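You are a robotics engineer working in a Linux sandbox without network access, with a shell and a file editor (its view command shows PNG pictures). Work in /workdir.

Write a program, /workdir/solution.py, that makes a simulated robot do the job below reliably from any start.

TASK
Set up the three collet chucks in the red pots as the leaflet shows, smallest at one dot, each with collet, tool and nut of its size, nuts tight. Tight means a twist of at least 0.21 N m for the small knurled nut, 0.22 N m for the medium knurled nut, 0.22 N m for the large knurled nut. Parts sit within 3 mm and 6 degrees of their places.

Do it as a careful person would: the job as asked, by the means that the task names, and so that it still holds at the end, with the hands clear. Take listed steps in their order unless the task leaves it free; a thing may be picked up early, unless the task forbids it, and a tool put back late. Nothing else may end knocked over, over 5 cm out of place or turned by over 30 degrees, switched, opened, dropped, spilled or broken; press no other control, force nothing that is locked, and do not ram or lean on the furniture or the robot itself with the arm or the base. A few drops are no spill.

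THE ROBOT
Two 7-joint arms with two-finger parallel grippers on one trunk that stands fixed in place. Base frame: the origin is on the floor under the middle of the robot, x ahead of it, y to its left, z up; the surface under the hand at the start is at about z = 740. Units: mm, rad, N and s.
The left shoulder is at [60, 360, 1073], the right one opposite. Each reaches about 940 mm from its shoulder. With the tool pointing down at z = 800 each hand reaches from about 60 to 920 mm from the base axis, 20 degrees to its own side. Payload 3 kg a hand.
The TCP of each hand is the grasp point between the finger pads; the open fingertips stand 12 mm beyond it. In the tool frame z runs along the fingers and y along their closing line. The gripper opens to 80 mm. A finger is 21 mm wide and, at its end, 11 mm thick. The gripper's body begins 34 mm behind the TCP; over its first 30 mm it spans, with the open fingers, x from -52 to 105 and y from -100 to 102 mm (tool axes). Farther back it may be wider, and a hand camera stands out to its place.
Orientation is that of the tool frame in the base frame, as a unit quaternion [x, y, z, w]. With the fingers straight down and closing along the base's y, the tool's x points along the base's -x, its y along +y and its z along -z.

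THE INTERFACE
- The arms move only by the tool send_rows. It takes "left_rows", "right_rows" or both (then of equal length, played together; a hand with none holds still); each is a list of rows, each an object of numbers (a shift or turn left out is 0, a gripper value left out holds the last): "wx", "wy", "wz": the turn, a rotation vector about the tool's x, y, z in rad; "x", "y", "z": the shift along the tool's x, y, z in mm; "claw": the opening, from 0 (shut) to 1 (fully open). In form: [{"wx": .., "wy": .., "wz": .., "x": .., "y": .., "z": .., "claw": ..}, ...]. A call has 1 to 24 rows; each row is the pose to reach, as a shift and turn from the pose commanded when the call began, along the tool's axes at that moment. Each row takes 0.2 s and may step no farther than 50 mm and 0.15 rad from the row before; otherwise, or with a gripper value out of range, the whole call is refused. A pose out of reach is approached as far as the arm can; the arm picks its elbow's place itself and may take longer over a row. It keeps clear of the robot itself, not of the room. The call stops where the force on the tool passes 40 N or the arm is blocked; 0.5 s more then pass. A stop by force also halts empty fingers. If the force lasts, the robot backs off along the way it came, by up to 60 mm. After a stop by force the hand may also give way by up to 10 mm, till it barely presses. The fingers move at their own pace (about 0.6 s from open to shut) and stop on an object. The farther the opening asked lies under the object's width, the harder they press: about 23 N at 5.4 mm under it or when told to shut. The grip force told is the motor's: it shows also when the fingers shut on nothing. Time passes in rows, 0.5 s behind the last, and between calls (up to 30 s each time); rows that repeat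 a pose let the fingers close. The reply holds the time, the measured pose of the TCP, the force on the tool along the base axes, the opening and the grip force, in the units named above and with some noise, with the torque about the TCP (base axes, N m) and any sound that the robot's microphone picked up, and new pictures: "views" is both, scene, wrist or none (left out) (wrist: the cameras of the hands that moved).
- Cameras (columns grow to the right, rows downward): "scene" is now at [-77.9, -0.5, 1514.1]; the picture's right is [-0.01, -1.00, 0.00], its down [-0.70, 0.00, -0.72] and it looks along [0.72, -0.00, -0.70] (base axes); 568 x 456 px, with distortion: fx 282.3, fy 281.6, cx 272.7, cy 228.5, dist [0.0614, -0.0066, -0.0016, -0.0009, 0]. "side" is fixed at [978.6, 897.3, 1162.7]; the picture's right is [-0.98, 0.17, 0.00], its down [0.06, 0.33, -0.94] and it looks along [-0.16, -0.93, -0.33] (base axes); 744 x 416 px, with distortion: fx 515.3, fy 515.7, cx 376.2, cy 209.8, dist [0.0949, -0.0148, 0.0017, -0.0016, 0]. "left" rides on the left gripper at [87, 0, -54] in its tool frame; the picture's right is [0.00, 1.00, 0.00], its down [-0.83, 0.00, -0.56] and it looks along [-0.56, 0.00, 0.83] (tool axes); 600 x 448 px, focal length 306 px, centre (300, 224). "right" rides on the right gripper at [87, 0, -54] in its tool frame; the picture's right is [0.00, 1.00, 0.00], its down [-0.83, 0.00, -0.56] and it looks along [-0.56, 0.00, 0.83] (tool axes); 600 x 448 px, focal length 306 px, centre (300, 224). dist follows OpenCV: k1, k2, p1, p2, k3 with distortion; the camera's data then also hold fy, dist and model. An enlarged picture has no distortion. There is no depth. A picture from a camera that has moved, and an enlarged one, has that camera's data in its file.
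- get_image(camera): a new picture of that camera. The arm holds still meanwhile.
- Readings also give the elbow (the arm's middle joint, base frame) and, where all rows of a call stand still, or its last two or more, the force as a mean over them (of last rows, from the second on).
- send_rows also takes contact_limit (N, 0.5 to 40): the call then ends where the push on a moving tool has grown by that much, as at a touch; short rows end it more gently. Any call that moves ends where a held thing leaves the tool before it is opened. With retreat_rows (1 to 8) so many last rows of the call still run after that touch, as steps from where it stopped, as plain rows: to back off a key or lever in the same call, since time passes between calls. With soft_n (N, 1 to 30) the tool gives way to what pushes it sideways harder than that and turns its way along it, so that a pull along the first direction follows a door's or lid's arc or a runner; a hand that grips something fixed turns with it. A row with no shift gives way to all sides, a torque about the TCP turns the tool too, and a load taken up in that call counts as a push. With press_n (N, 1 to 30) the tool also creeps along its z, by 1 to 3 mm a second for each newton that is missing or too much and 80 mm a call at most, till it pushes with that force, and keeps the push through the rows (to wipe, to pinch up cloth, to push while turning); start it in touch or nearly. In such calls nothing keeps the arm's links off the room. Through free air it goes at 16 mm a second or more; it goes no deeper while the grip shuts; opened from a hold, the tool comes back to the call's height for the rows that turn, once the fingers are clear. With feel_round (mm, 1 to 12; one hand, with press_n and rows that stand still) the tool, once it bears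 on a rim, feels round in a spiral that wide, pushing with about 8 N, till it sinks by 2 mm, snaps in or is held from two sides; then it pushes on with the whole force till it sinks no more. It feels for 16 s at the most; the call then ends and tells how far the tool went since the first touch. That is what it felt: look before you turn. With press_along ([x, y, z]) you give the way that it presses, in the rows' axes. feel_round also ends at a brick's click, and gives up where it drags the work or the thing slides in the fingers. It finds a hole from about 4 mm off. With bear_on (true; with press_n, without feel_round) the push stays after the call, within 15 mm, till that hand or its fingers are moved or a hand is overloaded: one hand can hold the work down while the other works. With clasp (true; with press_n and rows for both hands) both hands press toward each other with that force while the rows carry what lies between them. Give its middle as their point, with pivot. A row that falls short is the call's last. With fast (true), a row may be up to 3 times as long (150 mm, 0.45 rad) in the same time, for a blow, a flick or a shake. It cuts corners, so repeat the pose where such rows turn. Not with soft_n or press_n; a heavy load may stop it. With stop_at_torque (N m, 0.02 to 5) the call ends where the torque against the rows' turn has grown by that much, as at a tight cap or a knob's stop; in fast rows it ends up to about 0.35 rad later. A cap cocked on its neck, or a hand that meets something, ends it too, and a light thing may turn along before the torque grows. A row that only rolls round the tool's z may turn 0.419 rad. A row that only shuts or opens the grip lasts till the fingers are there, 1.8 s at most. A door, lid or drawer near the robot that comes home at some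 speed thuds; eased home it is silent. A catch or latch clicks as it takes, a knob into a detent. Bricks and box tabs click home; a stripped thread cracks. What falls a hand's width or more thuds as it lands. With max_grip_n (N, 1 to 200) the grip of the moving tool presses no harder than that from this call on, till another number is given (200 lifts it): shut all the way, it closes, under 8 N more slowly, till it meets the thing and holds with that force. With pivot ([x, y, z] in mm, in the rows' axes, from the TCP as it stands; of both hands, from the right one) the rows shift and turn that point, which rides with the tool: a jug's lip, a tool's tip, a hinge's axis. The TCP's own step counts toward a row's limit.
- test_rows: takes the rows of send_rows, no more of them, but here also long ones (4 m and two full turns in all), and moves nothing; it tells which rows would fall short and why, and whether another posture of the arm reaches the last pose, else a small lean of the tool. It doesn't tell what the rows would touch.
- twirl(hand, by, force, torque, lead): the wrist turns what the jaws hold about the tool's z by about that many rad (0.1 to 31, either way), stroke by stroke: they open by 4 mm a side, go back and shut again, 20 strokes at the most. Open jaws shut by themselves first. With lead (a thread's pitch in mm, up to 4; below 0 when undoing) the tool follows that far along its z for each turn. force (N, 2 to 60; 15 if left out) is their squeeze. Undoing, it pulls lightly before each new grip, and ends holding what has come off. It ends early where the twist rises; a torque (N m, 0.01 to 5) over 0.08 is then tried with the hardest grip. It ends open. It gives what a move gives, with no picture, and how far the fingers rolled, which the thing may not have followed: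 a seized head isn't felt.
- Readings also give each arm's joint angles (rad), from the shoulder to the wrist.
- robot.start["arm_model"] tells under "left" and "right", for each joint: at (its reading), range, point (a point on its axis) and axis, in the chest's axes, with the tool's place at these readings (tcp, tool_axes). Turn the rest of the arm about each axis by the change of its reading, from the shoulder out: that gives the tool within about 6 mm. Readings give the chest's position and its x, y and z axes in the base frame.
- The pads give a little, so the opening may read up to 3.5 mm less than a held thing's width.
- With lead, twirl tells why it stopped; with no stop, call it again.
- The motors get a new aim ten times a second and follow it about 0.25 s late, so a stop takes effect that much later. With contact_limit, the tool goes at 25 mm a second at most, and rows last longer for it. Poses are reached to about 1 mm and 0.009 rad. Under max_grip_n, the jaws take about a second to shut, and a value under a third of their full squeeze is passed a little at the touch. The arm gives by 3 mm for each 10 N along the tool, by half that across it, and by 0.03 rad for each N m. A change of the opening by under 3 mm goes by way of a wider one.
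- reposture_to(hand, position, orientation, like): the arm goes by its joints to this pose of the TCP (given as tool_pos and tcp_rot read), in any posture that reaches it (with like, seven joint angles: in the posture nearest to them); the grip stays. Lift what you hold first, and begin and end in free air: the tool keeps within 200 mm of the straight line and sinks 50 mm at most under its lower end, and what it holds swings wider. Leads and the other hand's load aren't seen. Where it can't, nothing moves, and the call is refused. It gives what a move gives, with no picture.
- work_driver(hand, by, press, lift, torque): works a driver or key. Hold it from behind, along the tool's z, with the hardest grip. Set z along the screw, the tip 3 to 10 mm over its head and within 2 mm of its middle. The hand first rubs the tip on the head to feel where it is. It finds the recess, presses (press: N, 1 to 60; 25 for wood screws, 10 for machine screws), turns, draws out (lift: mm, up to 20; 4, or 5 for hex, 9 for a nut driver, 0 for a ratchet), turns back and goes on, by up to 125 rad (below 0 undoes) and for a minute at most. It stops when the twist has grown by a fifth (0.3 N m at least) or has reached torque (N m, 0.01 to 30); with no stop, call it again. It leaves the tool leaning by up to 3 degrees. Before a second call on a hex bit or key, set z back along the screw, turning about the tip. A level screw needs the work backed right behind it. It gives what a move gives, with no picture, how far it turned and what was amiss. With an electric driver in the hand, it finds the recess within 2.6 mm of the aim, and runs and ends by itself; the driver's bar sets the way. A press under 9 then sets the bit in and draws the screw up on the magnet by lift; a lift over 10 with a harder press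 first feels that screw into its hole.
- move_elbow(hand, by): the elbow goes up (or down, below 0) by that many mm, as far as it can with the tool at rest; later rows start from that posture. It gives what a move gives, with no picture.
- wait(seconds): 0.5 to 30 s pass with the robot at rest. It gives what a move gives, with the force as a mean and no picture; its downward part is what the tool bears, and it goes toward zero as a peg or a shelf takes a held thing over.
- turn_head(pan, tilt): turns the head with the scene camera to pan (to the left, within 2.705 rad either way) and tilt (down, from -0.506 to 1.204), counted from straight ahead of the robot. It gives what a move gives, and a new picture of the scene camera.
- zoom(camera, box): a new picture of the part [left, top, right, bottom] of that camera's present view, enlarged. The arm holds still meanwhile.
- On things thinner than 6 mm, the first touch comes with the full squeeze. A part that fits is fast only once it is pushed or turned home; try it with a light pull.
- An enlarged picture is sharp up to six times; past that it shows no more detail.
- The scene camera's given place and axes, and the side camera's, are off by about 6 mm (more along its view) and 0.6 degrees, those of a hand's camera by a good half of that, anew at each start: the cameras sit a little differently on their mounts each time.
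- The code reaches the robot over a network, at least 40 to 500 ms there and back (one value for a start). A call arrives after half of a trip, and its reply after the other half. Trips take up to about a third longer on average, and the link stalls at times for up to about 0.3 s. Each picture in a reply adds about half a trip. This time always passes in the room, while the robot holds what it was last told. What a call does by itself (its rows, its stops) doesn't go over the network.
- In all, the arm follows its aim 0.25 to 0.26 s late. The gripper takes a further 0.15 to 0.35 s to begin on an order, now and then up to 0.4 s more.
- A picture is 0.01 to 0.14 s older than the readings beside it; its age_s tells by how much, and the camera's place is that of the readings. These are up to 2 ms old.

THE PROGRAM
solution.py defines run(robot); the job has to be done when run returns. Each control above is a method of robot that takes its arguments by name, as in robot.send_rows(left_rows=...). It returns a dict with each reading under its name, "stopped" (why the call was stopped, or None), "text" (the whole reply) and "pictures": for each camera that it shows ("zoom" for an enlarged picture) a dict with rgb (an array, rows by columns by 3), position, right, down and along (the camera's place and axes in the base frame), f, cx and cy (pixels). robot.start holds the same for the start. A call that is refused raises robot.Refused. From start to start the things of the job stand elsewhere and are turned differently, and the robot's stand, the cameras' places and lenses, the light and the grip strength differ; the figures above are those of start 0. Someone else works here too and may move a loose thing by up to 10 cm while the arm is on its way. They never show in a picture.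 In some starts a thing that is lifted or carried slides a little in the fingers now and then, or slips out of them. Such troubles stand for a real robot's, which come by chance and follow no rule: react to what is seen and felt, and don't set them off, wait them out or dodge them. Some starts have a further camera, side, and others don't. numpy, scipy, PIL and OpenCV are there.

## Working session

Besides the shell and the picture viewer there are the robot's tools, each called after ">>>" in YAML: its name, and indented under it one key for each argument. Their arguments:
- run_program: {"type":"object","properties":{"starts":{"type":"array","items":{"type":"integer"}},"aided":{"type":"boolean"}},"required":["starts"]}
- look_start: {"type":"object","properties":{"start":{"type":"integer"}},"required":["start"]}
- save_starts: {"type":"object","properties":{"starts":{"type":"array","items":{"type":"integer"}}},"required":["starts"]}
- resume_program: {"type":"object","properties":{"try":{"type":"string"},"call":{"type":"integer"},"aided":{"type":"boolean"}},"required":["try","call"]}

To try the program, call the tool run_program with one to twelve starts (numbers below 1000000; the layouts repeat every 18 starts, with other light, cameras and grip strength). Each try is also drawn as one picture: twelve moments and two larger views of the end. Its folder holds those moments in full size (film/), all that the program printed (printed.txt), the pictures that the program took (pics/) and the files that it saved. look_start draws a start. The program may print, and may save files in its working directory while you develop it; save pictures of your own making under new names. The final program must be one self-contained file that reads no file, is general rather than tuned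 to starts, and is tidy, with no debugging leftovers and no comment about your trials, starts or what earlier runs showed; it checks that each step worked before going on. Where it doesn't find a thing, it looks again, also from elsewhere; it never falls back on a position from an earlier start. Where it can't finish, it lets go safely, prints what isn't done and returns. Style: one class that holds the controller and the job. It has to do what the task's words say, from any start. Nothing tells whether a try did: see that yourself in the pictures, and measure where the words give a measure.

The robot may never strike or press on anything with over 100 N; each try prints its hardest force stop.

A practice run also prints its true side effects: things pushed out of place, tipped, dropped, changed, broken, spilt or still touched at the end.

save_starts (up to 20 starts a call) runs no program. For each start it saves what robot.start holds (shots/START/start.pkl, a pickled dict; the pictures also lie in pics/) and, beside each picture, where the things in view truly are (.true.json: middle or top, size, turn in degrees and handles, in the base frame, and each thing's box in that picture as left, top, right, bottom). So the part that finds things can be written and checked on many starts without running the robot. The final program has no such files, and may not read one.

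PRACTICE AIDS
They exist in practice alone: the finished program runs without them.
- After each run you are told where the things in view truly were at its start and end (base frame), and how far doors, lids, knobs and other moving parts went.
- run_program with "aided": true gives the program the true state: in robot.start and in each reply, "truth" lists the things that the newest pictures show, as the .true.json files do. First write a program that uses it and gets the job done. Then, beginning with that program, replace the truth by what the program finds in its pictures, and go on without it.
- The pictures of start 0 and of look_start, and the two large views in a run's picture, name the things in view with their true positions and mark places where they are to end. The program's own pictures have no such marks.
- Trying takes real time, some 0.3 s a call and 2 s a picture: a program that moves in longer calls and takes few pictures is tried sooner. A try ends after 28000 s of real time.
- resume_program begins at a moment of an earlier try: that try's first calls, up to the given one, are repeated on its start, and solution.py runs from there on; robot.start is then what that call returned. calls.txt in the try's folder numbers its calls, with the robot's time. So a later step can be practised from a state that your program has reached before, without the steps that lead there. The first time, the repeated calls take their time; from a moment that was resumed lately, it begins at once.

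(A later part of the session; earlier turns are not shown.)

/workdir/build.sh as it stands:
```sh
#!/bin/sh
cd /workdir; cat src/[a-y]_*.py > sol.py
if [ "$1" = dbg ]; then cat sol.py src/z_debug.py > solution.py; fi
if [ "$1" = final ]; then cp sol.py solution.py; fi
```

```bash
cd /workdir; cat > dev/lint.py <<'E'
import ast,re,collections
src=open('/workdir/sol.py').read(); T=ast.parse(src)
for i,l in enumerate(src.split('\n'),1):
    if len(l)>120: print('long',i,len(l),l.strip()[:70])
    if l.rstrip()!=l: print('trailing',i)
    if l.endswith('\\'): print('backslash',i)
loads=collections.Counter(n.id for n in ast.walk(T) if isinstance(n,ast.Name) and isinstance(n.ctx,ast.Load))
attrs=collections.Counter(n.attr for n in ast.walk(T) if isinstance(n,ast.Attribute) and isinstance(n.ctx,ast.Load))
for n in T.body:
    if isinstance(n,ast.Assign):
        for m in ast.walk(n.targets[0]):
            if isinstance(m,ast.Name) and not loads[m.id]: print('unused const',m.id)
    if isinstance(n,ast.FunctionDef) and not loads[n.name] and n.name!='run': print('unused fn',n.name)
glob={m.id for n in T.body if isinstance(n,ast.Assign) for m in ast.walk(n.targets[0]) if isinstance(m,ast.Name)}|{n.name for n in T.body if isinstance(n,(ast.FunctionDef,ast.ClassDef))}|{'np','cv2','itertools','Record','Rotation','least_squares','linear_sum_assignment'}|set(dir(__builtins__))
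fns=[f for c in T.body if isinstance(c,ast.ClassDef) for f in c.body if isinstance(f,ast.FunctionDef)]
for f in fns:
    if not attrs[f.name] and f.name!='__init__': print('unused method',f.name)
for f in fns+[n for n in T.body if isinstance(n,ast.FunctionDef)]:
    st={n.id for n in ast.walk(f) if isinstance(n,ast.Name) and isinstance(n.ctx,ast.Store)}|{a.arg for n in ast.walk(f) if isinstance(n,ast.arguments) for a in n.args+[x for x in (n.vararg,n.kwarg) if x]}|{n.name for n in ast.walk(f) if isinstance(n,(ast.FunctionDef,ast.ExceptHandler)) and n is not f and n.name}
    ld={n.id for n in ast.walk(f) if isinstance(n,ast.Name) and isinstance(n.ctx,ast.Load)}
    for x in st-ld-{'_'}: print('unused local',f.name,x)
    for x in ld-st-glob: print('UNDEFINED',f.name,x)
    for x in (st&glob)-set(dir(__builtins__)): print('shadows',f.name,x)
names={f.name for f in fns}|{n.attr for n in ast.walk(T) if isinstance(n,ast.Attribute) and isinstance(n.ctx,ast.Store)}
for n in ast.walk(T):
    if isinstance(n,ast.Attribute) and isinstance(n.value,ast.Name) and n.value.id=='self' and n.attr not in names: print('NO ATTR',n.attr)
for n in ast.walk(T):
    if isinstance(n,ast.Attribute) and isinstance(n.ctx,ast.Store) and not attrs[n.attr]: print('unread attr',n.attr)
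    if isinstance(n,ast.Call) and getattr(n.func,'id','')=='Record':
        for k in n.keywords:
            if not attrs[k.arg]: print('unread field',k.arg)
print(src.count('\n'),'lines')
E
./build.sh; python3 dev/lint.py; grep -n "the hand did not get down" -B8 runs/028_start21/printed.txt | cut -c1-200; grep -n "^2[0-1][0-9] " runs/028_start21/log.txt | sed -n 8,20p | cut -c1-220
```

```text
long 164 124 return solid([(foot[0] - .3, 0), foot, (collet, top - 11), *crown], [(
long 167 123 tip = ([(tool, top - 2.4)], [(tool, top - 17.5), (tool, top - 8.8), (2
long 171 123 skin, hole = [(r - .4, 0), (r, .4), (r, top - 2.3), (r - 2.15, top)], 
long 408 121 view.colour = {'blue': blue, 'other': ~blue, 'red': red & (r > 30), 'g
long 675 121 poses = self.scan(stages[0], part, poses, 18, 1.5)[:2] + self.scan(sta
long 676 121 return [self.settle(stages[1:], part, pose, not in_pot) for pose in se
long 689 122 np.arctan2(pose.axis[1], pose.axis[0])) for pose in self.scan(stages[0
long 903 126 sightings.append(self.inspect(np.r_[spot.place, self.middle(parts[0], 
long 1019 124 loose = max((part.shape.length for part in self.parts.values() if not 
long 1114 122 elbows = [hub + FOREARM * np.sin(corner)[:, None] * (upward * np.cos(s
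long 1116 127 return Record(wrist=wrist, flange=flange, elbows=elbows, forearm=forea
backslash 1126
long 1315 127 target = Record(foot=places[best] + turns[best] @ (part.pose.foot - mi
long 1414 121 seen = self.fit_hold(shot, part, pose, pose.foot + pose.axis * move.gr
long 1442 123 if self.tool(hand)[0][2] < stance[2] + 4 or not self.follow(hand, stan
unused local read_dots view
unused local pot_pose self
unused local find_fixtures view
shadows snap box
UNDEFINED follow step
UNDEFINED follow gap
unread field picture
unread field gap
1645 lines
14-[175 240s]  = small chuck [620.  90. 805.] t0 m0.45 E[-0.5  0.3 -0.1] tt0 sl -1/0
15-[176 240s] PLAN medium chuck left (0, 10, 5) [800.72 163.4  828.2   -3.08   0.17   0.  ] [619.86  -0.47 842.2   -1.83   0.17   0.  ] 41 41 cost 1.0 cpu 0.7
16-[184 252s]  took 24.6 27.0 N
17-[187 255s]  hold [800. 164. 881.] t0 m0.00 E[-0.5 -0.   0.4] tt0 | seen [801. 164. 881.] t0 m0.43 E[-0.5 -0.1  0.3] tt0
18-[191 261s]  hold [619.   0. 873.] t0 m0.00 E[0.5 0.1 0.2] tt0 | seen [620.   1. 873.] t0 m0.44 E[ 0.6  0.5 -0.2] tt0
19-[195 267s]  let go [620.1   -0.1  842.1   -1.83   0.18   0.  ]
20-[208 283s]  = medium chuck [620.   0. 805.] t0 m0.41 E[ 0.1  0.2 -0.1] tt0 sl 1/1
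21-[209 283s] PLAN large chuck left (0, 0, 3) [576.14 151.1  828.25   0.72  -0.     0.  ] [619.98 -89.79 842.25   0.78  -0.    -0.  ] 48 48 cost 0.5 cpu 1.0
22:the hand did not get down to the large chuck; trying again
120:215 293 send_rows left 8 6 [576.6  150.6  831.4    0.72   0.    -0.  ] [-0.2, -0.6, 2.1] 47.9 0.0 [0.873, 0.473, -0.468, 2.178, 0.398, 0.569, 0.833] [223.7, 226.1, 1322.4] 
121:216 294 send_rows left 1 4 [576.9  150.9  831.3    0.72  -0.    -0.01] [-0.1, 0.7, 0.4] 47.9 0.0 [0.873, 0.473, -0.468, 2.182, 0.394, 0.562, 0.831] [223.7, 226.1, 1322.4] stopped in row 1 (left hand): the force on th
122:217 296 send_rows left 4  [577.   149.8  891.5    0.72  -0.    -0.  ] [-0.5, -0.4, 0.0] 47.9 0.0 [0.929, 0.34, -0.541, 2.189, 0.278, 0.672, 0.913] [196.0, 249.9, 1347.5] 
123:219 298 send_rows left 2  [550.   127.3  891.     0.79   0.    -0.  ] [0.5, -0.3, -1.4] 79.7 0.0 [0.993, 0.3, -0.545, 2.243, 0.257, 0.653, 1.052] [183.2, 251.3, 1352.8] 
```

```bash
cd /workdir && cat build.sh && wc -l src/*.py && ./build.sh && python3 dev/lint.py
```

```text
#!/bin/sh
cd /workdir; cat src/[a-y]_*.py > sol.py
if [ "$1" = dbg ]; then cat sol.py src/z_debug.py > solution.py; fi
if [ "$1" = final ]; then cp sol.py solution.py; fi
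   191 src/a_head.py
    27 src/b_init.py
   359 src/c_see.py
   357 src/d_parts.py
   214 src/e_move.py
   179 src/f_plan.py
   318 src/g_job.py
   110 src/z_debug.py
  1755 total
long 164 124 return solid([(foot[0] - .3, 0), foot, (collet, top - 11), *crown], [(
long 167 123 tip = ([(tool, top - 2.4)], [(tool, top - 17.5), (tool, top - 8.8), (2
long 171 123 skin, hole = [(r - .4, 0), (r, .4), (r, top - 2.3), (r - 2.15, top)], 
long 408 121 view.colour = {'blue': blue, 'other': ~blue, 'red': red & (r > 30), 'g
long 675 121 poses = self.scan(stages[0], part, poses, 18, 1.5)[:2] + self.scan(sta
long 676 121 return [self.settle(stages[1:], part, pose, not in_pot) for pose in se
long 689 122 np.arctan2(pose.axis[1], pose.axis[0])) for pose in self.scan(stages[0
long 903 126 sightings.append(self.inspect(np.r_[spot.place, self.middle(parts[0], 
long 1019 124 loose = max((part.shape.length for part in self.parts.values() if not 
long 1114 122 elbows = [hub + FOREARM * np.sin(corner)[:, None] * (upward * np.cos(s
long 1116 127 return Record(wrist=wrist, flange=flange, elbows=elbows, forearm=forea
backslash 1126
long 1315 127 target = Record(foot=places[best] + turns[best] @ (part.pose.foot - mi
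long 1414 121 seen = self.fit_hold(shot, part, pose, pose.foot + pose.axis * move.gr
long 1442 123 if self.tool(hand)[0][2] < stance[2] + 4 or not self.follow(hand, stan
unused local read_dots view
unused local pot_pose self
unused local find_fixtures view
shadows snap box
UNDEFINED follow step
UNDEFINED follow gap
unread field picture
unread field gap
1645 lines
```

```bash
cd /workdir && cat src/a_head.py src/b_init.py src/c_see.py
```

```text
"""Sets up three collet chucks in the red pots: chucks, collets, tools, then nuts, tightened.

The hand cameras survey the table and are calibrated against each other and the pots. Every part
is a solid of revolution whose outline is fitted to the edges in the pictures. Grasps and paths
are chosen on a height map of what was found. Each part is handled until it is seen in its seat.
Units are mm, rad, N and s; heights in the constants count from the table.
"""
import itertools
from types import SimpleNamespace as Record

import cv2
import numpy as np
from scipy.optimize import least_squares, linear_sum_assignment
from scipy.spatial.transform import Rotation

HANDS = {'left': 1, 'right': -1}
UP, RISE = np.array([0., 0., 1.]), np.array([0., 0., 1., 0., 0., 0.])
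SIZES = ('small', 'medium', 'large')
KINDS = ('chuck', 'collet', 'tool', 'nut')

# The height map and the colour votes share this grid over the work area.
CELL, CORNER, GRID = 2., np.array([150., -760.]), (760, 530)

# Fixtures.
TABLE, TABLE_COLOUR = 740., np.array([68., 90., 120.])
POT_PITCH, POT_TOP, POT_RADIUS, POT_BORE, KEY_OFFSET, KEY_HEIGHT = 90., 63.3, 27., 16.2, 21.5, 7.
PLATE, DOT_RADIUS, DOT_PITCH, DOT_OFFSET = (270., 85., 11.4), 5.6, 15., 34.
LEAFLET_WIDTH, LEAFLET_DEPTH, LEAFLET_HEIGHT, LEAFLET_SLOPE = 420., 193., 265., np.radians(65)
RACKS = {'chuck': Record(foot=(250., 100., 5.), block=(250., 70., 58.), floor=9., pitch=85.),
         'collet': Record(foot=(190., 38., 5.), block=(160., 38., 12.), floor=5., pitch=56.),
         'tool': Record(foot=(190., 36., 5.), block=(160., 35., 32.), floor=5., pitch=56.)}

# Parts, by size.
NOSE_RADIUS, FLANGE_RADIUS, FLANGE, CHUCK_LENGTH = (11., 12.5, 16.), 23., (50.4, 66.4), 102.4
SLOT_HALF_WIDTH, SLOT_FLOOR, CHUCK_BALANCE = 8.3, 16.1, 57.
COLLET_RADIUS, COLLET_FOOT, COLLET_LENGTH = (8.5, 10.5, 13.), (5.95, 7.45, 9.65), (27.5, 31.5, 34.)
TOOL_RADIUS, TOOL_LENGTH, TOOL_SHADE = (4., 5., 6.), (66., 70., 72.), ((5, 62), (62, 135), (34, 86))
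NUT_RADIUS, NUT_LENGTH, NUT_TRAVEL, THREAD_PITCH = (14., 17., 21.), 22.5, 6., 1.5
SEAT_TOP = {'chuck': 116.4, 'collet': 126., 'tool': 164., 'nut': 136.}
# The twist that shows a nut has met its seat, and the twist aimed for: half as much again as is needed.
TWIST_FELT, TWIST_ASKED = .11, .33
# How far above its seat a part may be let go, and how deep it goes in from the first possible touch.
EARLY = {'chuck': 1., 'collet': 5., 'tool': 5., 'nut': 1.}
ENTRY = {'chuck': lambda size: 47., 'collet': lambda size: COLLET_LENGTH[size] - 9.6,
         'tool': lambda size: TOOL_LENGTH[size] - 38., 'nut': lambda size: 50.5}
# The heights above its seat at which a part in a pot is looked for.
RISES = {'chuck': (0, 4, 7, 12), 'collet': (0, 4, 8, 14), 'tool': (0, 8, 16), 'nut': (-6, -3, 0, 4, 8)}
# How far short of its seat a part that has slid in the fingers may stop and still be in.
DROP_IN = {'chuck': 9., 'collet': 9., 'tool': 13., 'nut': 9.}
MOVE_COST, MOST_TRIES, WRING_STROKES = 3., 9, 8

# The share of an outline that must lie on edges for a part to count as seen, and as plainly standing.
SEEN, PLAIN = .28, .35
# The least length of outline that must do so, less a fifth of all in view.
LEAST_MERIT = {'chuck': 30., 'collet': 11., 'tool': 3.5, 'nut': 17.}

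# The robot.
CAMERA_AT, CAMERA_PITCH, CAMERA_FOCAL = np.array([87., 0., -53.]), np.radians(34.2), 305.8
CAMERA_AXES = np.array([[0, -np.cos(CAMERA_PITCH), -np.sin(CAMERA_PITCH)], [1, 0, 0],
                        [0, -np.sin(CAMERA_PITCH), np.cos(CAMERA_PITCH)]])
PICTURE = np.array([600, 448])
PAD_HALF, PAD_AHEAD = 8.75, 3.25
FINGER = (((-9, 9), (0, 13), (-6, 12)), ((-10.5, 10.5), (3, 20), (-15, -6)), ((-10.5, 10.5), (8, 27), (-34, -15)))
BODY = (((-22, 22), (-102, 102), (-44, -34)), ((-31, 31), (-102, 102), (-108, -44)),
        ((-52, -30), (-18, 18), (-82, -42)), ((76, 115), (-15, 15), (-86, -47)), ((30, 80), (-15, 15), (-100, -68)))
SHOULDER, UPPER_ARM, FOREARM, FOREARM_KINK = np.array([60., 360., 1073.]), 326.6, 392.8, .21
WRIST_BACK, WRIST_ASIDE, ARM_RADIUS, ELBOW_RADIUS, ELBOW_SWAY = 207., 88., 56., 92., .5
ROLL_RANGE = (-3.648, 2.077)
# Room to keep beside and under the fingers, the hand's body and the arm.
TIGHT, CLOSE = ((2, .8), (2, 1), (4, 2)), ((2, .8), (6, 2), (12, 8))
ROOMY, WIDE = ((6, .8), (14, 6), (24, 20)), ((14, 15), (24, 15), (30, 20))
YAWS = np.radians(np.arange(0, 360, 15))
# How the hand may be rolled round a lying part and skewed across it, to fit between other things.
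DODGES = np.radians(list(itertools.product((0, -8, 8, -16, 16, -26, 26), (0, -10, 10, -20, 20))))
SURVEY = ((330, 380, -.3, 9), (350, 80, .1, 9), (560, 170, 1.1, 22), (600, 430, -1.57, 0),
          (740, 60, -2.6, 22), (800, 330, -2.9, 19))
SURVEY_HEIGHT, PARK = 1130., np.array([350., 520., 1080.])


def unit(v):
    return v / np.maximum(np.linalg.norm(v, axis=-1, keepdims=True), 1e-9)


def wrap(angle, period=2 * np.pi):
    return (angle + period / 2) % period - period / 2


def turn(vector):
    return Rotation.from_rotvec(vector).as_matrix()


def heading(azimuth):
    return np.stack([np.cos(azimuth), np.sin(azimuth), np.zeros_like(azimuth)], -1)


def tilted(tilt, azimuth):
    """The axis that is tipped from the vertical by tilt toward azimuth."""
    return heading(azimuth) * np.sin(tilt) + UP * np.cos(tilt)


def attitude(angles):
    """Tool axes for a yaw, a lean of the fingers toward heading(yaw + pi), and a cant of their closing line."""
    return Rotation.from_euler('ZXY', np.asarray(angles)[..., [0, 2, 1]] + (0, 0, np.pi)).as_matrix()


def angles_of(axes):
    return np.stack([np.arctan2(-axes[..., 0, 1], axes[..., 1, 1]), np.arctan2(axes[..., 2, 0], -axes[..., 2, 2]),
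                     np.arcsin(axes[..., 2, 1])], -1)


def solid(skin, hollow, circles, faint=()):
    """A solid of revolution: its outside upward, its inside downward, and its plain and faint circles.

    All are given as pairs of radius and height.
    """
    skin, section = np.array(skin, float), np.array(skin + hollow, float)
    rings, limbs = [], []
    for r, z in (*circles, *faint):
        count, weight = int(np.clip(2.5 * r, 16, 48)), .35 if (r, z) in faint else 1.
        rings += [(r, z, a, weight * 2 * np.pi * r / count) for a in np.arange(count) * 2 * np.pi / count]
    for (r0, z0), (r1, z1) in zip(skin, skin[1:]):
        count = int(np.hypot(r1 - r0, z1 - z0) / 2.5) * (z1 - z0 > 2)
        limbs += [(r0 + (r1 - r0) * t, z0 + (z1 - z0) * t, (r1 - r0) / (z1 - z0), side, (z1 - z0) / count)
                  for t in (np.arange(count) + .5) / max(count, 1) for side in (-1, 1)]
    radius, length = section.max(0)
    filled = np.zeros((int(length * 4) + 9, int(radius * 8) + 17), np.uint8)
    for side in (-1, 1):
        cv2.fillPoly(filled, [np.round(section * (4 * side, 4) + (filled.shape[1] // 2, 4)).astype(np.int32)], 1)
    inside = cv2.erode(filled, np.ones((3, 3), np.uint8))[:, filled.shape[1] // 2:] > 0
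    hull = np.vstack([(0, 0), skin, (0, length)])
    cloud = [(r * np.cos(a), r * np.sin(a), z) for p, q in zip(hull, hull[1:])
             for r, z in np.linspace(p, q, int(np.linalg.norm(q - p) / 1.4) + 2)
             for a in np.linspace(0, 2 * np.pi, int(4.5 * r) + 2)]
    return Record(rings=np.array(rings), limbs=np.array(limbs).reshape(-1, 5), inside=inside,
                  skin=skin, cloud=np.array(cloud), radius=radius, length=length)


def box(x, y, z, step):
    """Points on the faces of a box."""
    grid = np.stack(np.meshgrid(*[np.linspace(a, b, int(np.ceil(abs(b - a) / step)) + 1) for a, b in (x, y, z)]), -1)
    points = grid.reshape(-1, 3)
    return points[((points == points.min(0)) | (points == points.max(0))).any(1)]


def placed(points, pose):
    """Points of a solid's own frame, in the frame that its pose is given in."""
    first = unit(np.cross(pose.axis, (.36, .48, .8)))
    return pose.foot + points @ np.stack([first, np.cross(pose.axis, first), pose.axis])


def shape_of(kind, size):
    nose, collet, tool = NOSE_RADIUS[size], COLLET_RADIUS[size], TOOL_RADIUS[size]
    if kind == 'chuck':
        (low, high), top, r = FLANGE, CHUCK_LENGTH, FLANGE_RADIUS
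        flange = [(r, low + .6), (r, low + 6.8), (r, high - 5.2), (r, high - .7)]
        crown = [(nose, high), (nose, top - 11.2), (nose, top - .7), (nose - .9, top)]
        bore = [(collet, top - .7), (.77 * collet, top - 1.87 * collet)]
        return solid([(8.8, 0), (15.9, low - 2), (15.9, low), *flange, *crown],
                     [(collet + .7, top), *bore, (0, bore[1][1]), (0, 0)], [(8.8, 0), *flange, *crown, *bore])
    if kind == 'collet':
        top = COLLET_LENGTH[size]
        foot, crown = (COLLET_FOOT[size], .3), [(collet, top - 1.6), (collet - 1.25, top)]
        bore = [(tool + .2, top - .8), (tool + .2, 0)]
        return solid([(foot[0] - .3, 0), foot, (collet, top - 11), *crown], [(tool + 1, top), *bore], [foot, *crown, *bore])
    if kind == 'tool':
        top, tool = TOOL_LENGTH[size], tool - .1
        tip = ([(tool, top - 2.4)], [(tool, top - 17.5), (tool, top - 8.8), (2, top - 8.6), (2, top)], [(tool, top - 5.5)])
        plain, fluted = (tip[size], []) if size == 1 else ([], tip[size])
        return solid([(tool, 0), *tip[size], (0, top)], [(0, 0)], [(tool, 0), *plain], fluted)
    r, top = NUT_RADIUS[size] - .15, NUT_LENGTH
    skin, hole = [(r - .4, 0), (r, .4), (r, top - 2.3), (r - 2.15, top)], [(tool + .85, top - .9), (tool + .85, top - 3.6)]
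    return solid(skin, [(tool + 1.7, top), *hole, (nose, top - 3.6), (nose, 0)], [*skin[1:], *hole, (nose, 0)])


def grips_of(kind, size):
    """Where a part can be held: height of the pads' middle, width, and least and most slant of the hand in degrees."""
    if kind == 'chuck':
        return (85., 2 * NOSE_RADIUS[size], 0, 90), (np.mean(FLANGE), 2 * FLANGE_RADIUS, 50, 130)
    if kind == 'collet':
        length, width = COLLET_LENGTH[size], 2 * COLLET_RADIUS[size]
        return (length - 1.5, width, 0, 100), (length - 7, width, 0, 180)
    if kind == 'tool':
        length, width = TOOL_LENGTH[size], 2 * TOOL_RADIUS[size]
        return (length - 18, width, 0, 120), (length / 2, width, 50, 130)
    return (NUT_LENGTH - .8, 2 * NUT_RADIUS[size], 0, 50), (NUT_LENGTH / 2, 2 * NUT_RADIUS[size], 0, 180)


class Trouble(Exception):
    """A step did not go as planned."""


class Fitter:
    """The controller and the job."""

    def __init__(self, robot):
        self.robot = robot
        self.state = dict(robot.start)
        self.mount, self.mount_weight = {hand: np.zeros(6) for hand in HANDS}, None
        self.table_colour = dict.fromkeys(HANDS, TABLE_COLOUR)
        self.pots, self.row, self.holes = None, 0., {}
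        self.bench = self.leaflet = self.first_survey = None
        self.ground = np.zeros(GRID, np.float32)
        self.heights = self.layers = self.widened = None
        self.parts = {(kind, size): Record(kind=kind, size=size, name=f'{SIZES[size]} {kind}',
                                           shape=shape_of(kind, size), grips=grips_of(kind, size), pose=None,
                                           first=None, done=False, doubtful=False, jammed=False, failed=[],
                                           tries=0, setbacks=0)
                      for kind in KINDS for size in range(3)}
        self.spots, self.carrying = [], None
        wall, mouth = [(POT_RADIUS, 0), (POT_RADIUS, POT_TOP - PLATE[2])], (POT_BORE, POT_TOP - PLATE[2])
        self.pot_shape = solid(wall, [mouth, (9, 3), (0, 3), (0, 0)], [*wall, mouth])
        self.finger = np.vstack([box(*extent, 4.) for extent in FINGER])
        collar = [np.c_[radius * heading(YAWS)[:, :2], np.full(len(YAWS), -back)]
                  for radius in (45, 68, 90) for back in (108, 140)]
        self.body = np.vstack([box(*extent, 10.) for extent in BODY] + collar)
        self.bowl = np.vstack([-UP, *(tilted(tilt, YAWS[::step]) for tilt, step in ((2.5, 4), (2, 2), (1.57, 2)))])
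        self.chart()

    # ---------------------------------------------------------------- pictures and outlines

    def view(self, hand, picture, gap=80., shrink=1.):
        """A picture with its camera, the pixels clear of the fingers, its colours and its field of edges.

        Colours are judged against the blue of the table, which also outlines shiny parts better than their shading.
        """
        rgb = cv2.resize(np.ascontiguousarray(picture['rgb']), None, fx=1 / shrink, fy=1 / shrink,
                         interpolation=cv2.INTER_AREA)
        axes = Rotation.from_matrix(np.stack([picture[k] for k in ('right', 'down', 'along')], 1)).as_matrix()
        view = Record(hand=hand, picture=picture, gap=gap, rgb=rgb, told_axes=axes, f=picture['f'] / shrink,
                      told_eye=np.array(picture['position'], float),
                      centre=np.array([picture['cx'], picture['cy']]) / shrink - .5)
        x, y = np.meshgrid(*[(np.arange(n) - c) / view.f for n, c in zip(rgb.shape[1::-1], view.centre)])
        view.clear = ((y < .26) | (abs(x) < gap / 235 - .012)).astype(np.float32)
        smooth = cv2.GaussianBlur(rgb.astype(np.float32), (0, 0), .7)
        blue = (smooth[..., 2] > 1.35 * smooth[..., 0]) & (smooth[..., 2] > 35)
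        if blue.mean() > .15:
            self.table_colour[hand] = np.median(smooth[blue], 0)
        view.tone = smooth * np.float32(TABLE_COLOUR / self.table_colour[hand])
        view.bare = np.clip((view.tone[..., 2] / (view.tone[..., 0] + 12) - 1.15) / .2, 0, 1)
        shading = self.edge_field(smooth, (.025 * cv2.blur(smooth.mean(2), (5, 5))) ** 2 + .5)
        border = self.edge_field(cv2.GaussianBlur(view.bare, (0, 0), .7), .02)
        stronger = np.linalg.norm(border, axis=2) > np.linalg.norm(shading, axis=2)
        view.edges = np.dstack([np.where(stronger[..., None], border, shading), np.ones_like(view.clear)])
        view.edges *= view.clear[..., None]
        self.remount([view], self.mount)
        return view

    @staticmethod
    def edge_field(image, faint):
        """Edges as vectors at twice their normal's angle, of length near one where they stand out."""
        gx, gy = (np.atleast_3d(cv2.Sobel(image, -1, *order, scale=.125)) for order in ((1, 0), (0, 1)))
        field = np.dstack([(gx * gx - gy * gy).mean(2), 2 * (gx * gy).mean(2)])
        strength = np.linalg.norm(field, axis=2)
        return field / (cv2.dilate(strength, np.ones((5, 5), np.uint8)) + 6 * np.median(strength) + faint)[..., None]

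    def remount(self, views, mount):
        """Corrects the told camera poses by the shift and turn of each hand's camera on its mount."""
        self.mount = mount
        for view in views:
            view.eye = view.told_eye + view.told_axes @ mount[view.hand][:3]
            view.axes = view.told_axes @ turn(mount[view.hand][3:])

    @staticmethod
    def project(view, points):
        local = (points - view.eye) @ view.axes
        return view.centre + view.f * local[..., :2] / np.maximum(local[..., 2:], 1.)

    @staticmethod
    def sample(image, pixels):
< truncated lines 270-340 >
...st], 0), gradient, merit[best] * length

    def polish(self, views, shape, pose, freedom, reaches=(2., 1.4, 1., .8)):
        """Draws a pose onto the edges; freedom's rows are the shifts and turns allowed, at their likely size."""
        start, amount = pose, np.zeros(len(freedom))
        pivot = start.foot + start.axis * shape.length * .7
        for reach in np.repeat(reaches, 2):
            matrix, vector = np.eye(len(freedom)), -amount
            for view in views:
                points, tangents = self.outline(view, shape, pose)
                if len(points):
                    offset, gradient, weight = self.misfits(view, points, tangents, reach)
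                    jacobian = np.c_[gradient, np.cross(points - pivot, gradient)] @ freedom.T
                    matrix += jacobian.T @ (jacobian * weight[:, None])
                    vector += jacobian.T @ (offset * weight)
            amount = amount + np.linalg.solve(matrix, vector)
            twist = amount @ freedom
            rotation = turn(twist[3:])
            pose = Record(foot=pivot + twist[:3] + rotation @ (start.foot - pivot), axis=rotation @ start.axis)
        found, total = self.support(views, lambda view: self.outline(view, shape, pose))
        pose.match, pose.merit = found[0] / total[0], (found[0] - .2 * total[0]) / len(views)
        return pose

    # ---------------------------------------------------------------- calibration and fixtures

    def match_features(self, views):
        """Sets the camera mounts so that rays to the same spots meet."""
        rays, marks = [], []
        for view in views:
            spots, described = cv2.SIFT_create(0, 3, .01, 10, 1.6, True).detectAndCompute(
                cv2.cvtColor(view.rgb, cv2.COLOR_RGB2GRAY), view.clear.astype(np.uint8))
            rays.append(np.c_[(np.array([s.pt for s in spots]) - view.centre) / view.f, np.ones(len(spots))])
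            marks.append(np.sqrt(described / described.sum(1, keepdims=True)))
        pairs = []
        for i, j in itertools.combinations(range(len(views)), 2):
            planes = unit(np.cross(views[j].eye - views[i].eye, rays[i] @ views[i].axes.T))
            alike = (marks[i] @ marks[j].T) * (abs(planes @ views[j].axes @ rays[j].T) < .04)
            partner, (second, first) = alike.argmax(1), np.sort(alike, 1)[:, -2:].T
            sure = (alike.argmax(0)[partner] == np.arange(len(partner))) & (first > .9)
            pairs += [(i, j, *rays[i][k], *rays[j][partner[k]])
                      for k in np.flatnonzero(sure & (1 - first < .55 * (1 - second)))]
        pairs, scale = np.array(pairs), np.repeat([1., .002], 3)
        one, other = pairs[:, :2].astype(int).T

        def meet(x):
            self.remount(views, dict(zip(HANDS, x.reshape(2, 6) * scale)))
            eyes, axes = np.array([view.eye for view in views]), np.array([view.axes for view in views])
            a, b = np.einsum('nij,nj->ni', axes[one], pairs[:, 2:5]), np.einsum('nij,nj->ni', axes[other], pairs[:, 5:])
            base, normal = eyes[other] - eyes[one], np.cross(a, b)
            s, t = ((np.cross(base, v) * normal).sum(1) / (normal ** 2).sum(1) for v in (b, a))
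            return (base * unit(normal)).sum(1) * CAMERA_FOCAL / np.hypot(s, t), eyes[one] + a * s[:, None], s

        x = np.zeros(12)
        _, spots, depth = meet(x)
        keep = (depth > 60) & (abs(spots[:, 2] - TABLE - 130) < 170)
        for tolerance in (2., .6, .25):
            fit = least_squares(lambda x: np.r_[meet(x)[0][keep], .03 * x], x, loss='cauchy', f_scale=tolerance)
            x = fit.x
        self.mount_weight = fit.jac.T @ fit.jac / np.outer(np.tile(scale, 2), np.tile(scale, 2))
        meet(x)

    @staticmethod
    def paint(views):
        """Marks the colours in wide views."""
        for view in views:
            r, g, b = np.moveaxis(view.tone, 2, 0)
            blue = (b > 1.45 * r) & (b > 1.16 * g) & (g > 1.12 * r) & (b > 45)
            red = r > 1.7 * g
            view.colour = {'blue': blue, 'other': ~blue, 'red': red & (r > 30), 'gold': (g > 1.25 * b) & ~red & (r > 35),
                           'dark': (np.maximum(r, b) < 95) & (b < 1.45 * r) & (r < 1.2 * b)}

    def cover(self, view, things):
        """The pixels that some solids fill, each given as its shape and its pose."""
        mask = np.zeros(view.clear.shape, np.uint8)
        for shape, pose in things:
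            points = placed(shape.cloud[::5], pose)
            if ((points - view.eye) @ view.axes[:, 2] > 20).all():
                cv2.fillConvexPoly(mask, cv2.convexHull(self.project(view, points).round().astype(np.int32)), 1)
        return cv2.dilate(mask, np.ones((3, 3), np.uint8)) > 0

    def mark_changes(self, views):
        """Marks what has come since the first survey, and blanks out the things whose places are known."""
        known = [(self.pot_shape, self.pot_pose(place)) for place in self.pots]
        known += [(part.shape, part.pose) for part in self.parts.values() if part.pose]
        gone = [(part.shape, part.first) for part in self.parts.values()
                if part.first and (part.pose or self.ground[self.cells(part.first.foot)])]
        self.remount(self.first_survey, self.mount)
        for view, old in zip(views, self.first_survey):
            warp = self.plane(view, 0) @ np.linalg.inv(self.plane(old, 0))
            before, near = cv2.warpPerspective(old.tone, warp, old.clear.shape[::-1]), np.ones((3, 3), np.uint8)
            change = np.maximum(view.tone - cv2.dilate(before, near), cv2.erode(before, near) - view.tone).max(2)
            shadow = np.where(before[..., 2] > 1.3 * before[..., 0], .14, .3) * before.max(2) + 3
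            view.colour['new'] = (change > shadow) & ~view.colour['blue'] & ~self.cover(view, gone)
            view.clear = view.clear * ~self.cover(view, known)

    @staticmethod
    def plane(view, height):
        """The homography from the grid at a height over the table to a picture."""
        lens = np.array([[view.f, 0, view.centre[0]], [0, view.f, view.centre[1]], [0, 0, 1]])
        return lens @ view.axes.T @ np.c_[np.eye(3)[:, :2] * CELL, np.r_[CORNER, TABLE + height] - view.eye]

    def vote(self, views, colour, height):
        """For each cell at a height over the table: the share of the views that show a colour there."""
        votes = sum(cv2.warpPerspective(np.dstack([view.colour[colour] * view.clear, view.clear]),
                                        self.plane(view, height), GRID[::-1],
                                        flags=cv2.INTER_LINEAR | cv2.WARP_INVERSE_MAP) for view in views)
        return votes[..., 0] / np.maximum(votes[..., 1], 2.5)

    @staticmethod
    def peaks(image, radius, least):
        """The places where a map, averaged over a disc, is highest; the best come first."""
        disc = cv2.getStructuringElement(cv2.MORPH_ELLIPSE, (2 * round(radius / CELL) + 1,) * 2)
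        mean = cv2.GaussianBlur(cv2.filter2D(image.astype(np.float32), -1, disc / disc.sum()), (0, 0), 1)
        rows, columns = np.nonzero((mean > least) & (mean >= cv2.dilate(mean, disc)))
        order = np.argsort(-mean[rows, columns])
        return CORNER + CELL * np.c_[columns, rows][order]

    def find_pots(self, views):
        spots = self.peaks(self.vote(views, 'red', POT_TOP - 20) ** 2, POT_RADIUS, .3)[:8]
        rows = [(np.linalg.norm(a + c - 2 * b) + abs(np.linalg.norm(c - a) - 2 * POT_PITCH), a, b, c)
                for a, b, c in itertools.permutations(spots, 3)]
        error, *pots = min(rows, key=lambda row: row[0], default=(np.inf,))
        if error > 25:
            raise Trouble('the pots were not found')
        self.pots = np.array([self.polish(views, self.pot_shape, self.pot_pose(pot), 5 * np.eye(6)[:2],
                                          (4., 2., 1.)).foot[:2] for pot in pots])

    def read_dots(self, views):
        """Puts the pots in the order of the dots on the plate beside them."""
        along, across = heading(self.row), heading(self.row + np.pi / 2)
        rim, tangents = DOT_RADIUS * heading(YAWS), heading(YAWS + np.pi / 2)

        def seen(pot, count, side):
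            middle = self.pot_pose(self.pots[pot]).foot + across * DOT_OFFSET * side
            points = np.vstack([middle + along * DOT_PITCH * (dot - (count - 1) / 2) + rim for dot in range(count)])
            return self.support(views, lambda view: (points, np.tile(tangents, (count, 1))))[0][0]

        marks = {key: seen(*key) for key in itertools.product(range(3), (1, 2, 3), (-1, 1))}
        order, _ = max(itertools.product(itertools.permutations(range(3)), (-1, 1)),
                       key=lambda way: sum(marks[pot, count, way[1]] for count, pot in enumerate(way[0], 1)))
        self.pots = self.pots[list(order)]

    def refine_mounts(self, views):
        """Fits the camera mounts and the pots' places together to the pots' edges."""
        prior = np.concatenate([self.mount[hand] for hand in HANDS])
        self.heights = np.where(self.heights > POT_TOP + 1, self.heights, 0)
        for reach in (3., 3., 2., 1.5, 1., 1., .8, .8):
            mounts = np.concatenate([self.mount[hand] for hand in HANDS])
            matrix, vector = np.eye(18) * 1e-3, np.zeros(18)
            matrix[:12, :12] += self.mount_weight
            vector[:12] = self.mount_weight @ (prior - mounts)
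            for view, (pot, place) in itertools.product(views, enumerate(self.pots)):
                points, tangents = self.outline(view, self.pot_shape, self.pot_pose(place))
                offset, gradient, weight = self.misfits(view, points, tangents, reach)
                jacobian, first = np.zeros((len(points), 18)), 6 * list(HANDS).index(view.hand)
                jacobian[:, first:first + 6] = -np.c_[gradient @ view.axes,
                                                      np.cross(points - view.eye, gradient) @ view.axes]
                jacobian[:, 12 + 2 * pot:14 + 2 * pot] = gradient[:, :2]
                matrix += jacobian.T @ (jacobian * weight[:, None])
                vector += jacobian.T @ (offset * weight)
            step = np.linalg.solve(matrix, vector)
            self.remount(views, dict(zip(HANDS, (mounts + step[:12]).reshape(2, 6))))
            self.pots = self.pots + step[12:].reshape(3, 2)
        self.row = np.arctan2(*(self.pots[2] - self.pots[0])[::-1])

    def pot_pose(self, place):
        return Record(foot=np.r_[place, TABLE + PLATE[2]], axis=UP)

    def find_rectangle(self, image, length, width, band, open_back=False):
        """Where a filled rectangle stands out best from a clear band round it (or round its front half)."""
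        u, v, band, span = *np.round(np.array([length / 2, width / 2, band]) / CELL).astype(int), 300
        inner, outer = (u, v, 0 if open_back else v), (u + band, v + band, 0 if open_back else v + band)

        def best(yaw):
            axes = turn(UP * yaw)[:2, :2]
            origin = (self.pots[1] - CORNER) / CELL - axes @ (span, span)
            turned = cv2.warpAffine(image, np.c_[axes, origin], (2 * span, 2 * span),
                                    flags=cv2.INTER_LINEAR | cv2.WARP_INVERSE_MAP)
            sums = [cv2.boxFilter(turned, -1, (2 * a + 1, b + c + 1), anchor=(a, b), normalize=False)
                    for a, b, c in (inner, outer)]
            areas = [float((2 * a + 1) * (b + c + 1)) for a, b, c in (inner, outer)]
            _, score, _, cell = cv2.minMaxLoc(sums[0] / areas[0] - (sums[1] - sums[0]) / (areas[1] - areas[0]))
            return Record(score=score, yaw=yaw, at=CORNER + CELL * (origin + axes @ cell))

        rough = max(map(best, np.radians(np.arange(0, 360 if open_back else 180, 4))), key=lambda r: r.score)
        return max(map(best, rough.yaw + np.radians(np.arange(-3, 3.1, .5))), key=lambda r: r.score)

    @staticmethod
    def local(place):
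        """The grid's coordinates along and across something that stands at place.at, turned by place.yaw."""
        y, x = np.ogrid[:GRID[0], :GRID[1]]
        x, y = CORNER[0] + CELL * x - place.at[0], CORNER[1] + CELL * y - place.at[1]
        return x * np.cos(place.yaw) + y * np.sin(place.yaw), y * np.cos(place.yaw) - x * np.sin(place.yaw)

    def footprint(self, place, length, width):
        u, v = self.local(place)
        return (abs(u) <= length / 2) & (abs(v) <= width / 2)

    def find_fixtures(self, views):
        """The table's extent, the leaflet's stand and the racks, as a map of heights."""
        blue = cv2.morphologyEx((self.vote(views, 'blue', 0) > .6).astype(np.uint8), cv2.MORPH_OPEN, np.ones((9, 9)))
        self.bench = cv2.fillConvexPoly(np.zeros(GRID, np.uint8), cv2.convexHull(cv2.findNonZero(blue)), 1) > 0
        taken = self.vote(views, 'other', 3) ** 3
        stand = self.find_rectangle(taken, LEAFLET_WIDTH, LEAFLET_DEPTH, 16, open_back=True)
        if heading(stand.yaw + np.pi / 2)[:2] @ (stand.at - self.pots[1]) < 0:
            stand.yaw += np.pi
        depth = self.local(stand)[1] + LEAFLET_DEPTH / 2
        self.leaflet = self.footprint(stand, LEAFLET_WIDTH + 4, LEAFLET_DEPTH + 4)
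        self.ground = np.float32(self.leaflet * np.clip((depth + 4) * np.tan(LEAFLET_SLOPE), 1, LEAFLET_HEIGHT))
        plate = self.footprint(Record(at=self.pots.mean(0), yaw=self.row), *PLATE[:2])
        self.ground[plate] = PLATE[2]
        taken[self.leaflet | plate | ~self.bench] = 0
        places = []
        for rack in RACKS.values():
            places.append(self.find_rectangle(taken, *rack.foot[:2], 8))
            taken[self.footprint(places[-1], *rack.foot[:2])] = 0
        if min(place.score for place in places + [stand]) < .4:
            raise Trouble('the racks and the leaflet were not all found')

        def top_edges(rack, place):
            along, across = heading(place.yaw), heading(place.yaw + np.pi / 2)
            points = [np.r_[place.at, TABLE + rack.block[2]] + along * u + across * side * rack.block[1] / 2
                      for u in np.linspace(-.45, .45, 20) * rack.block[0] for side in (-1, 1)]
            found, total = self.support(views, lambda view: (np.array(points), np.tile(along, (40, 1))),
                                        across * np.arange(-2, 2.1, .5)[:, None])
            return (found / total).max()

        places = max((places, [places[0], places[2], places[1]]),
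                     key=lambda way: sum(map(top_edges, RACKS.values(), way)))
        for (kind, rack), place in zip(RACKS.items(), places):
            self.holes[kind] = place.at + heading(place.yaw)[:2] * rack.pitch * np.array([[-1], [0], [1]])
            for length, width, height in (rack.foot, rack.block):
                self.ground[self.footprint(place, length, width)] = height
        for place in self.pots:
            u, v = self.local(Record(at=place, yaw=self.row))
            self.ground[np.hypot(u, v) <= POT_RADIUS] = POT_TOP
            self.ground[(abs(u) < 8) & (abs(abs(v) - KEY_OFFSET) < 4.5)] = POT_TOP + KEY_HEIGHT
```

```bash
cd /workdir && sed -n 48,126p src/c_see.py
```

```text
        return view.centre + view.f * local[..., :2] / np.maximum(local[..., 2:], 1.)

    @staticmethod
    def sample(image, pixels):
        return cv2.remap(image, np.ascontiguousarray(pixels, np.float32), None, cv2.INTER_LINEAR)

    @staticmethod
    def unhidden(shape, points, eye):
        """Which points on the solid the eye sees, all in the solid's own frame."""
        probes = points[:, None] + unit(eye - points)[:, None] * np.geomspace(.8, shape.length, 16)[:, None]
        rows = np.clip(probes[..., 2] * 4 + 4.5, 0, shape.inside.shape[0] - 1).astype(int)
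        columns = np.minimum(np.hypot(probes[..., 0], probes[..., 1]) * 4 + .5, shape.inside.shape[1] - 1)
        return ~shape.inside[rows, columns.astype(int)].any(1)

    def outline(self, view, shape, pose):
        """The visible rims and limbs of a solid: points, and tangents as long as the share of each."""
        sight = view.eye - pose.foot
        rise = sight @ pose.axis
        toward = unit(sight - rise * pose.axis + 1e-6)
        frame, away = np.stack([toward, np.cross(pose.axis, toward), pose.axis]), sight @ toward
        r, z, angle, share = shape.rings.T
        c, s = np.cos(angle), np.sin(angle)
        points, tangents = [np.c_[r * c, r * s, z]], [np.c_[-s, c, 0 * c] * share[:, None]]
        r, z, slope, side, share = shape.limbs.T
        c = (r + (rise - z) * slope) / max(away, 1e-3)
        s, exists = side * np.sqrt(np.maximum(1 - c * c, 0)), abs(c) < 1
        points = np.vstack(points + [np.c_[r * c, r * s, z][exists]])
        tangents = np.vstack(tangents + [(np.c_[slope * c, slope * s, 1 + 0 * c] * share[:, None])[exists]])
        seen = self.unhidden(shape, points, np.array([away, 0, rise]))
        points, tangents = pose.foot + points[seen] @ frame, tangents[seen] @ frame
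        seen = self.in_sight(points, view.eye)
        return points[seen], tangents[seen]

    def in_sight(self, points, eye):
        """Which points are not hidden from an eye by the things on the height map."""
        probes = points[..., None, :] + unit(eye - points)[..., None, :] * np.geomspace(2, 120, 10)[:, None]
        return (probes[..., 2] > TABLE + self.heights[self.cells(probes)] - 1).all(-1)

    def trace(self, view, points, tangents):
        """Pixels, normals and lengths (in mm across the line of sight) of a drawn outline."""
        pixels = self.project(view, points)
        along = self.project(view, points + .1 * tangents) - pixels
        sight = unit(points - view.eye)
        return pixels, unit(along)[:, ::-1] * (1, -1), np.linalg.norm(np.cross(tangents, sight), axis=1)

    def support(self, views, draw, shifts=np.zeros((1, 3))):
        """For each shift of an outline: the length of it that lies on edges, and the length in view."""
        found, total = np.zeros(len(shifts)), np.full(len(shifts), 1e-6)
        for view in views:
            points, tangents = draw(view)
            if len(points):
                pixels, normal, length = self.trace(view, points, tangents)
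                middle = points.mean(0)
                moved = self.project(view, middle + shifts) - self.project(view, middle)
                field = self.sample(view.edges, pixels + moved[:, None])
                doubled = np.c_[normal[:, 0] ** 2 - normal[:, 1] ** 2, 2 * normal[:, 0] * normal[:, 1]]
                found += field[..., 0] @ (doubled[:, 0] * length) + field[..., 1] @ (doubled[:, 1] * length)
                total += field[..., 2] @ length
        return found, total

    def misfits(self, view, points, tangents, reach):
        """Distances in pixels to the nearest edges, their change per mm of motion, and their weights."""
        pixels, normal, length = self.trace(view, points, tangents)
        steps = np.arange(-np.ceil(2 * reach + 1), np.ceil(2 * reach + 1) + 1)
        field = self.sample(view.edges, pixels[:, None] + steps[:, None] * normal[:, None])
        nx, ny = normal[:, :1], normal[:, 1:]
        response = field[..., 0] * (nx * nx - ny * ny) + field[..., 1] * 2 * nx * ny
        before, at, after = response[:, :-2], response[:, 1:-1], response[:, 2:]
        offset = steps[1:-1] + (after - before) / np.maximum(2 * (2 * at - before - after), 1e-6)
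        merit = np.where((at > before) & (at >= after) & (at > .15), at / (1 + (offset / reach) ** 2) ** 2, 0)
        best = np.arange(len(points)), merit.argmax(1)
        depth = (points - view.eye) @ view.axes[:, 2]
        slant = ((pixels - view.centre) * normal).sum(1) / view.f
        gradient = (np.c_[normal, -slant] @ view.axes.T) * (view.f / depth)[:, None]
        return np.where(merit[best] > 0, offset[best], 0), gradient, merit[best] * length

    def polish(self, views, shape, pose, freedom, reaches=(2., 1.4, 1., .8)):
        """Draws a pose onto the edges; freedom's rows are the shifts and turns allowed, at their likely size."""
        start, amount = pose, np.zeros(len(freedom))
```

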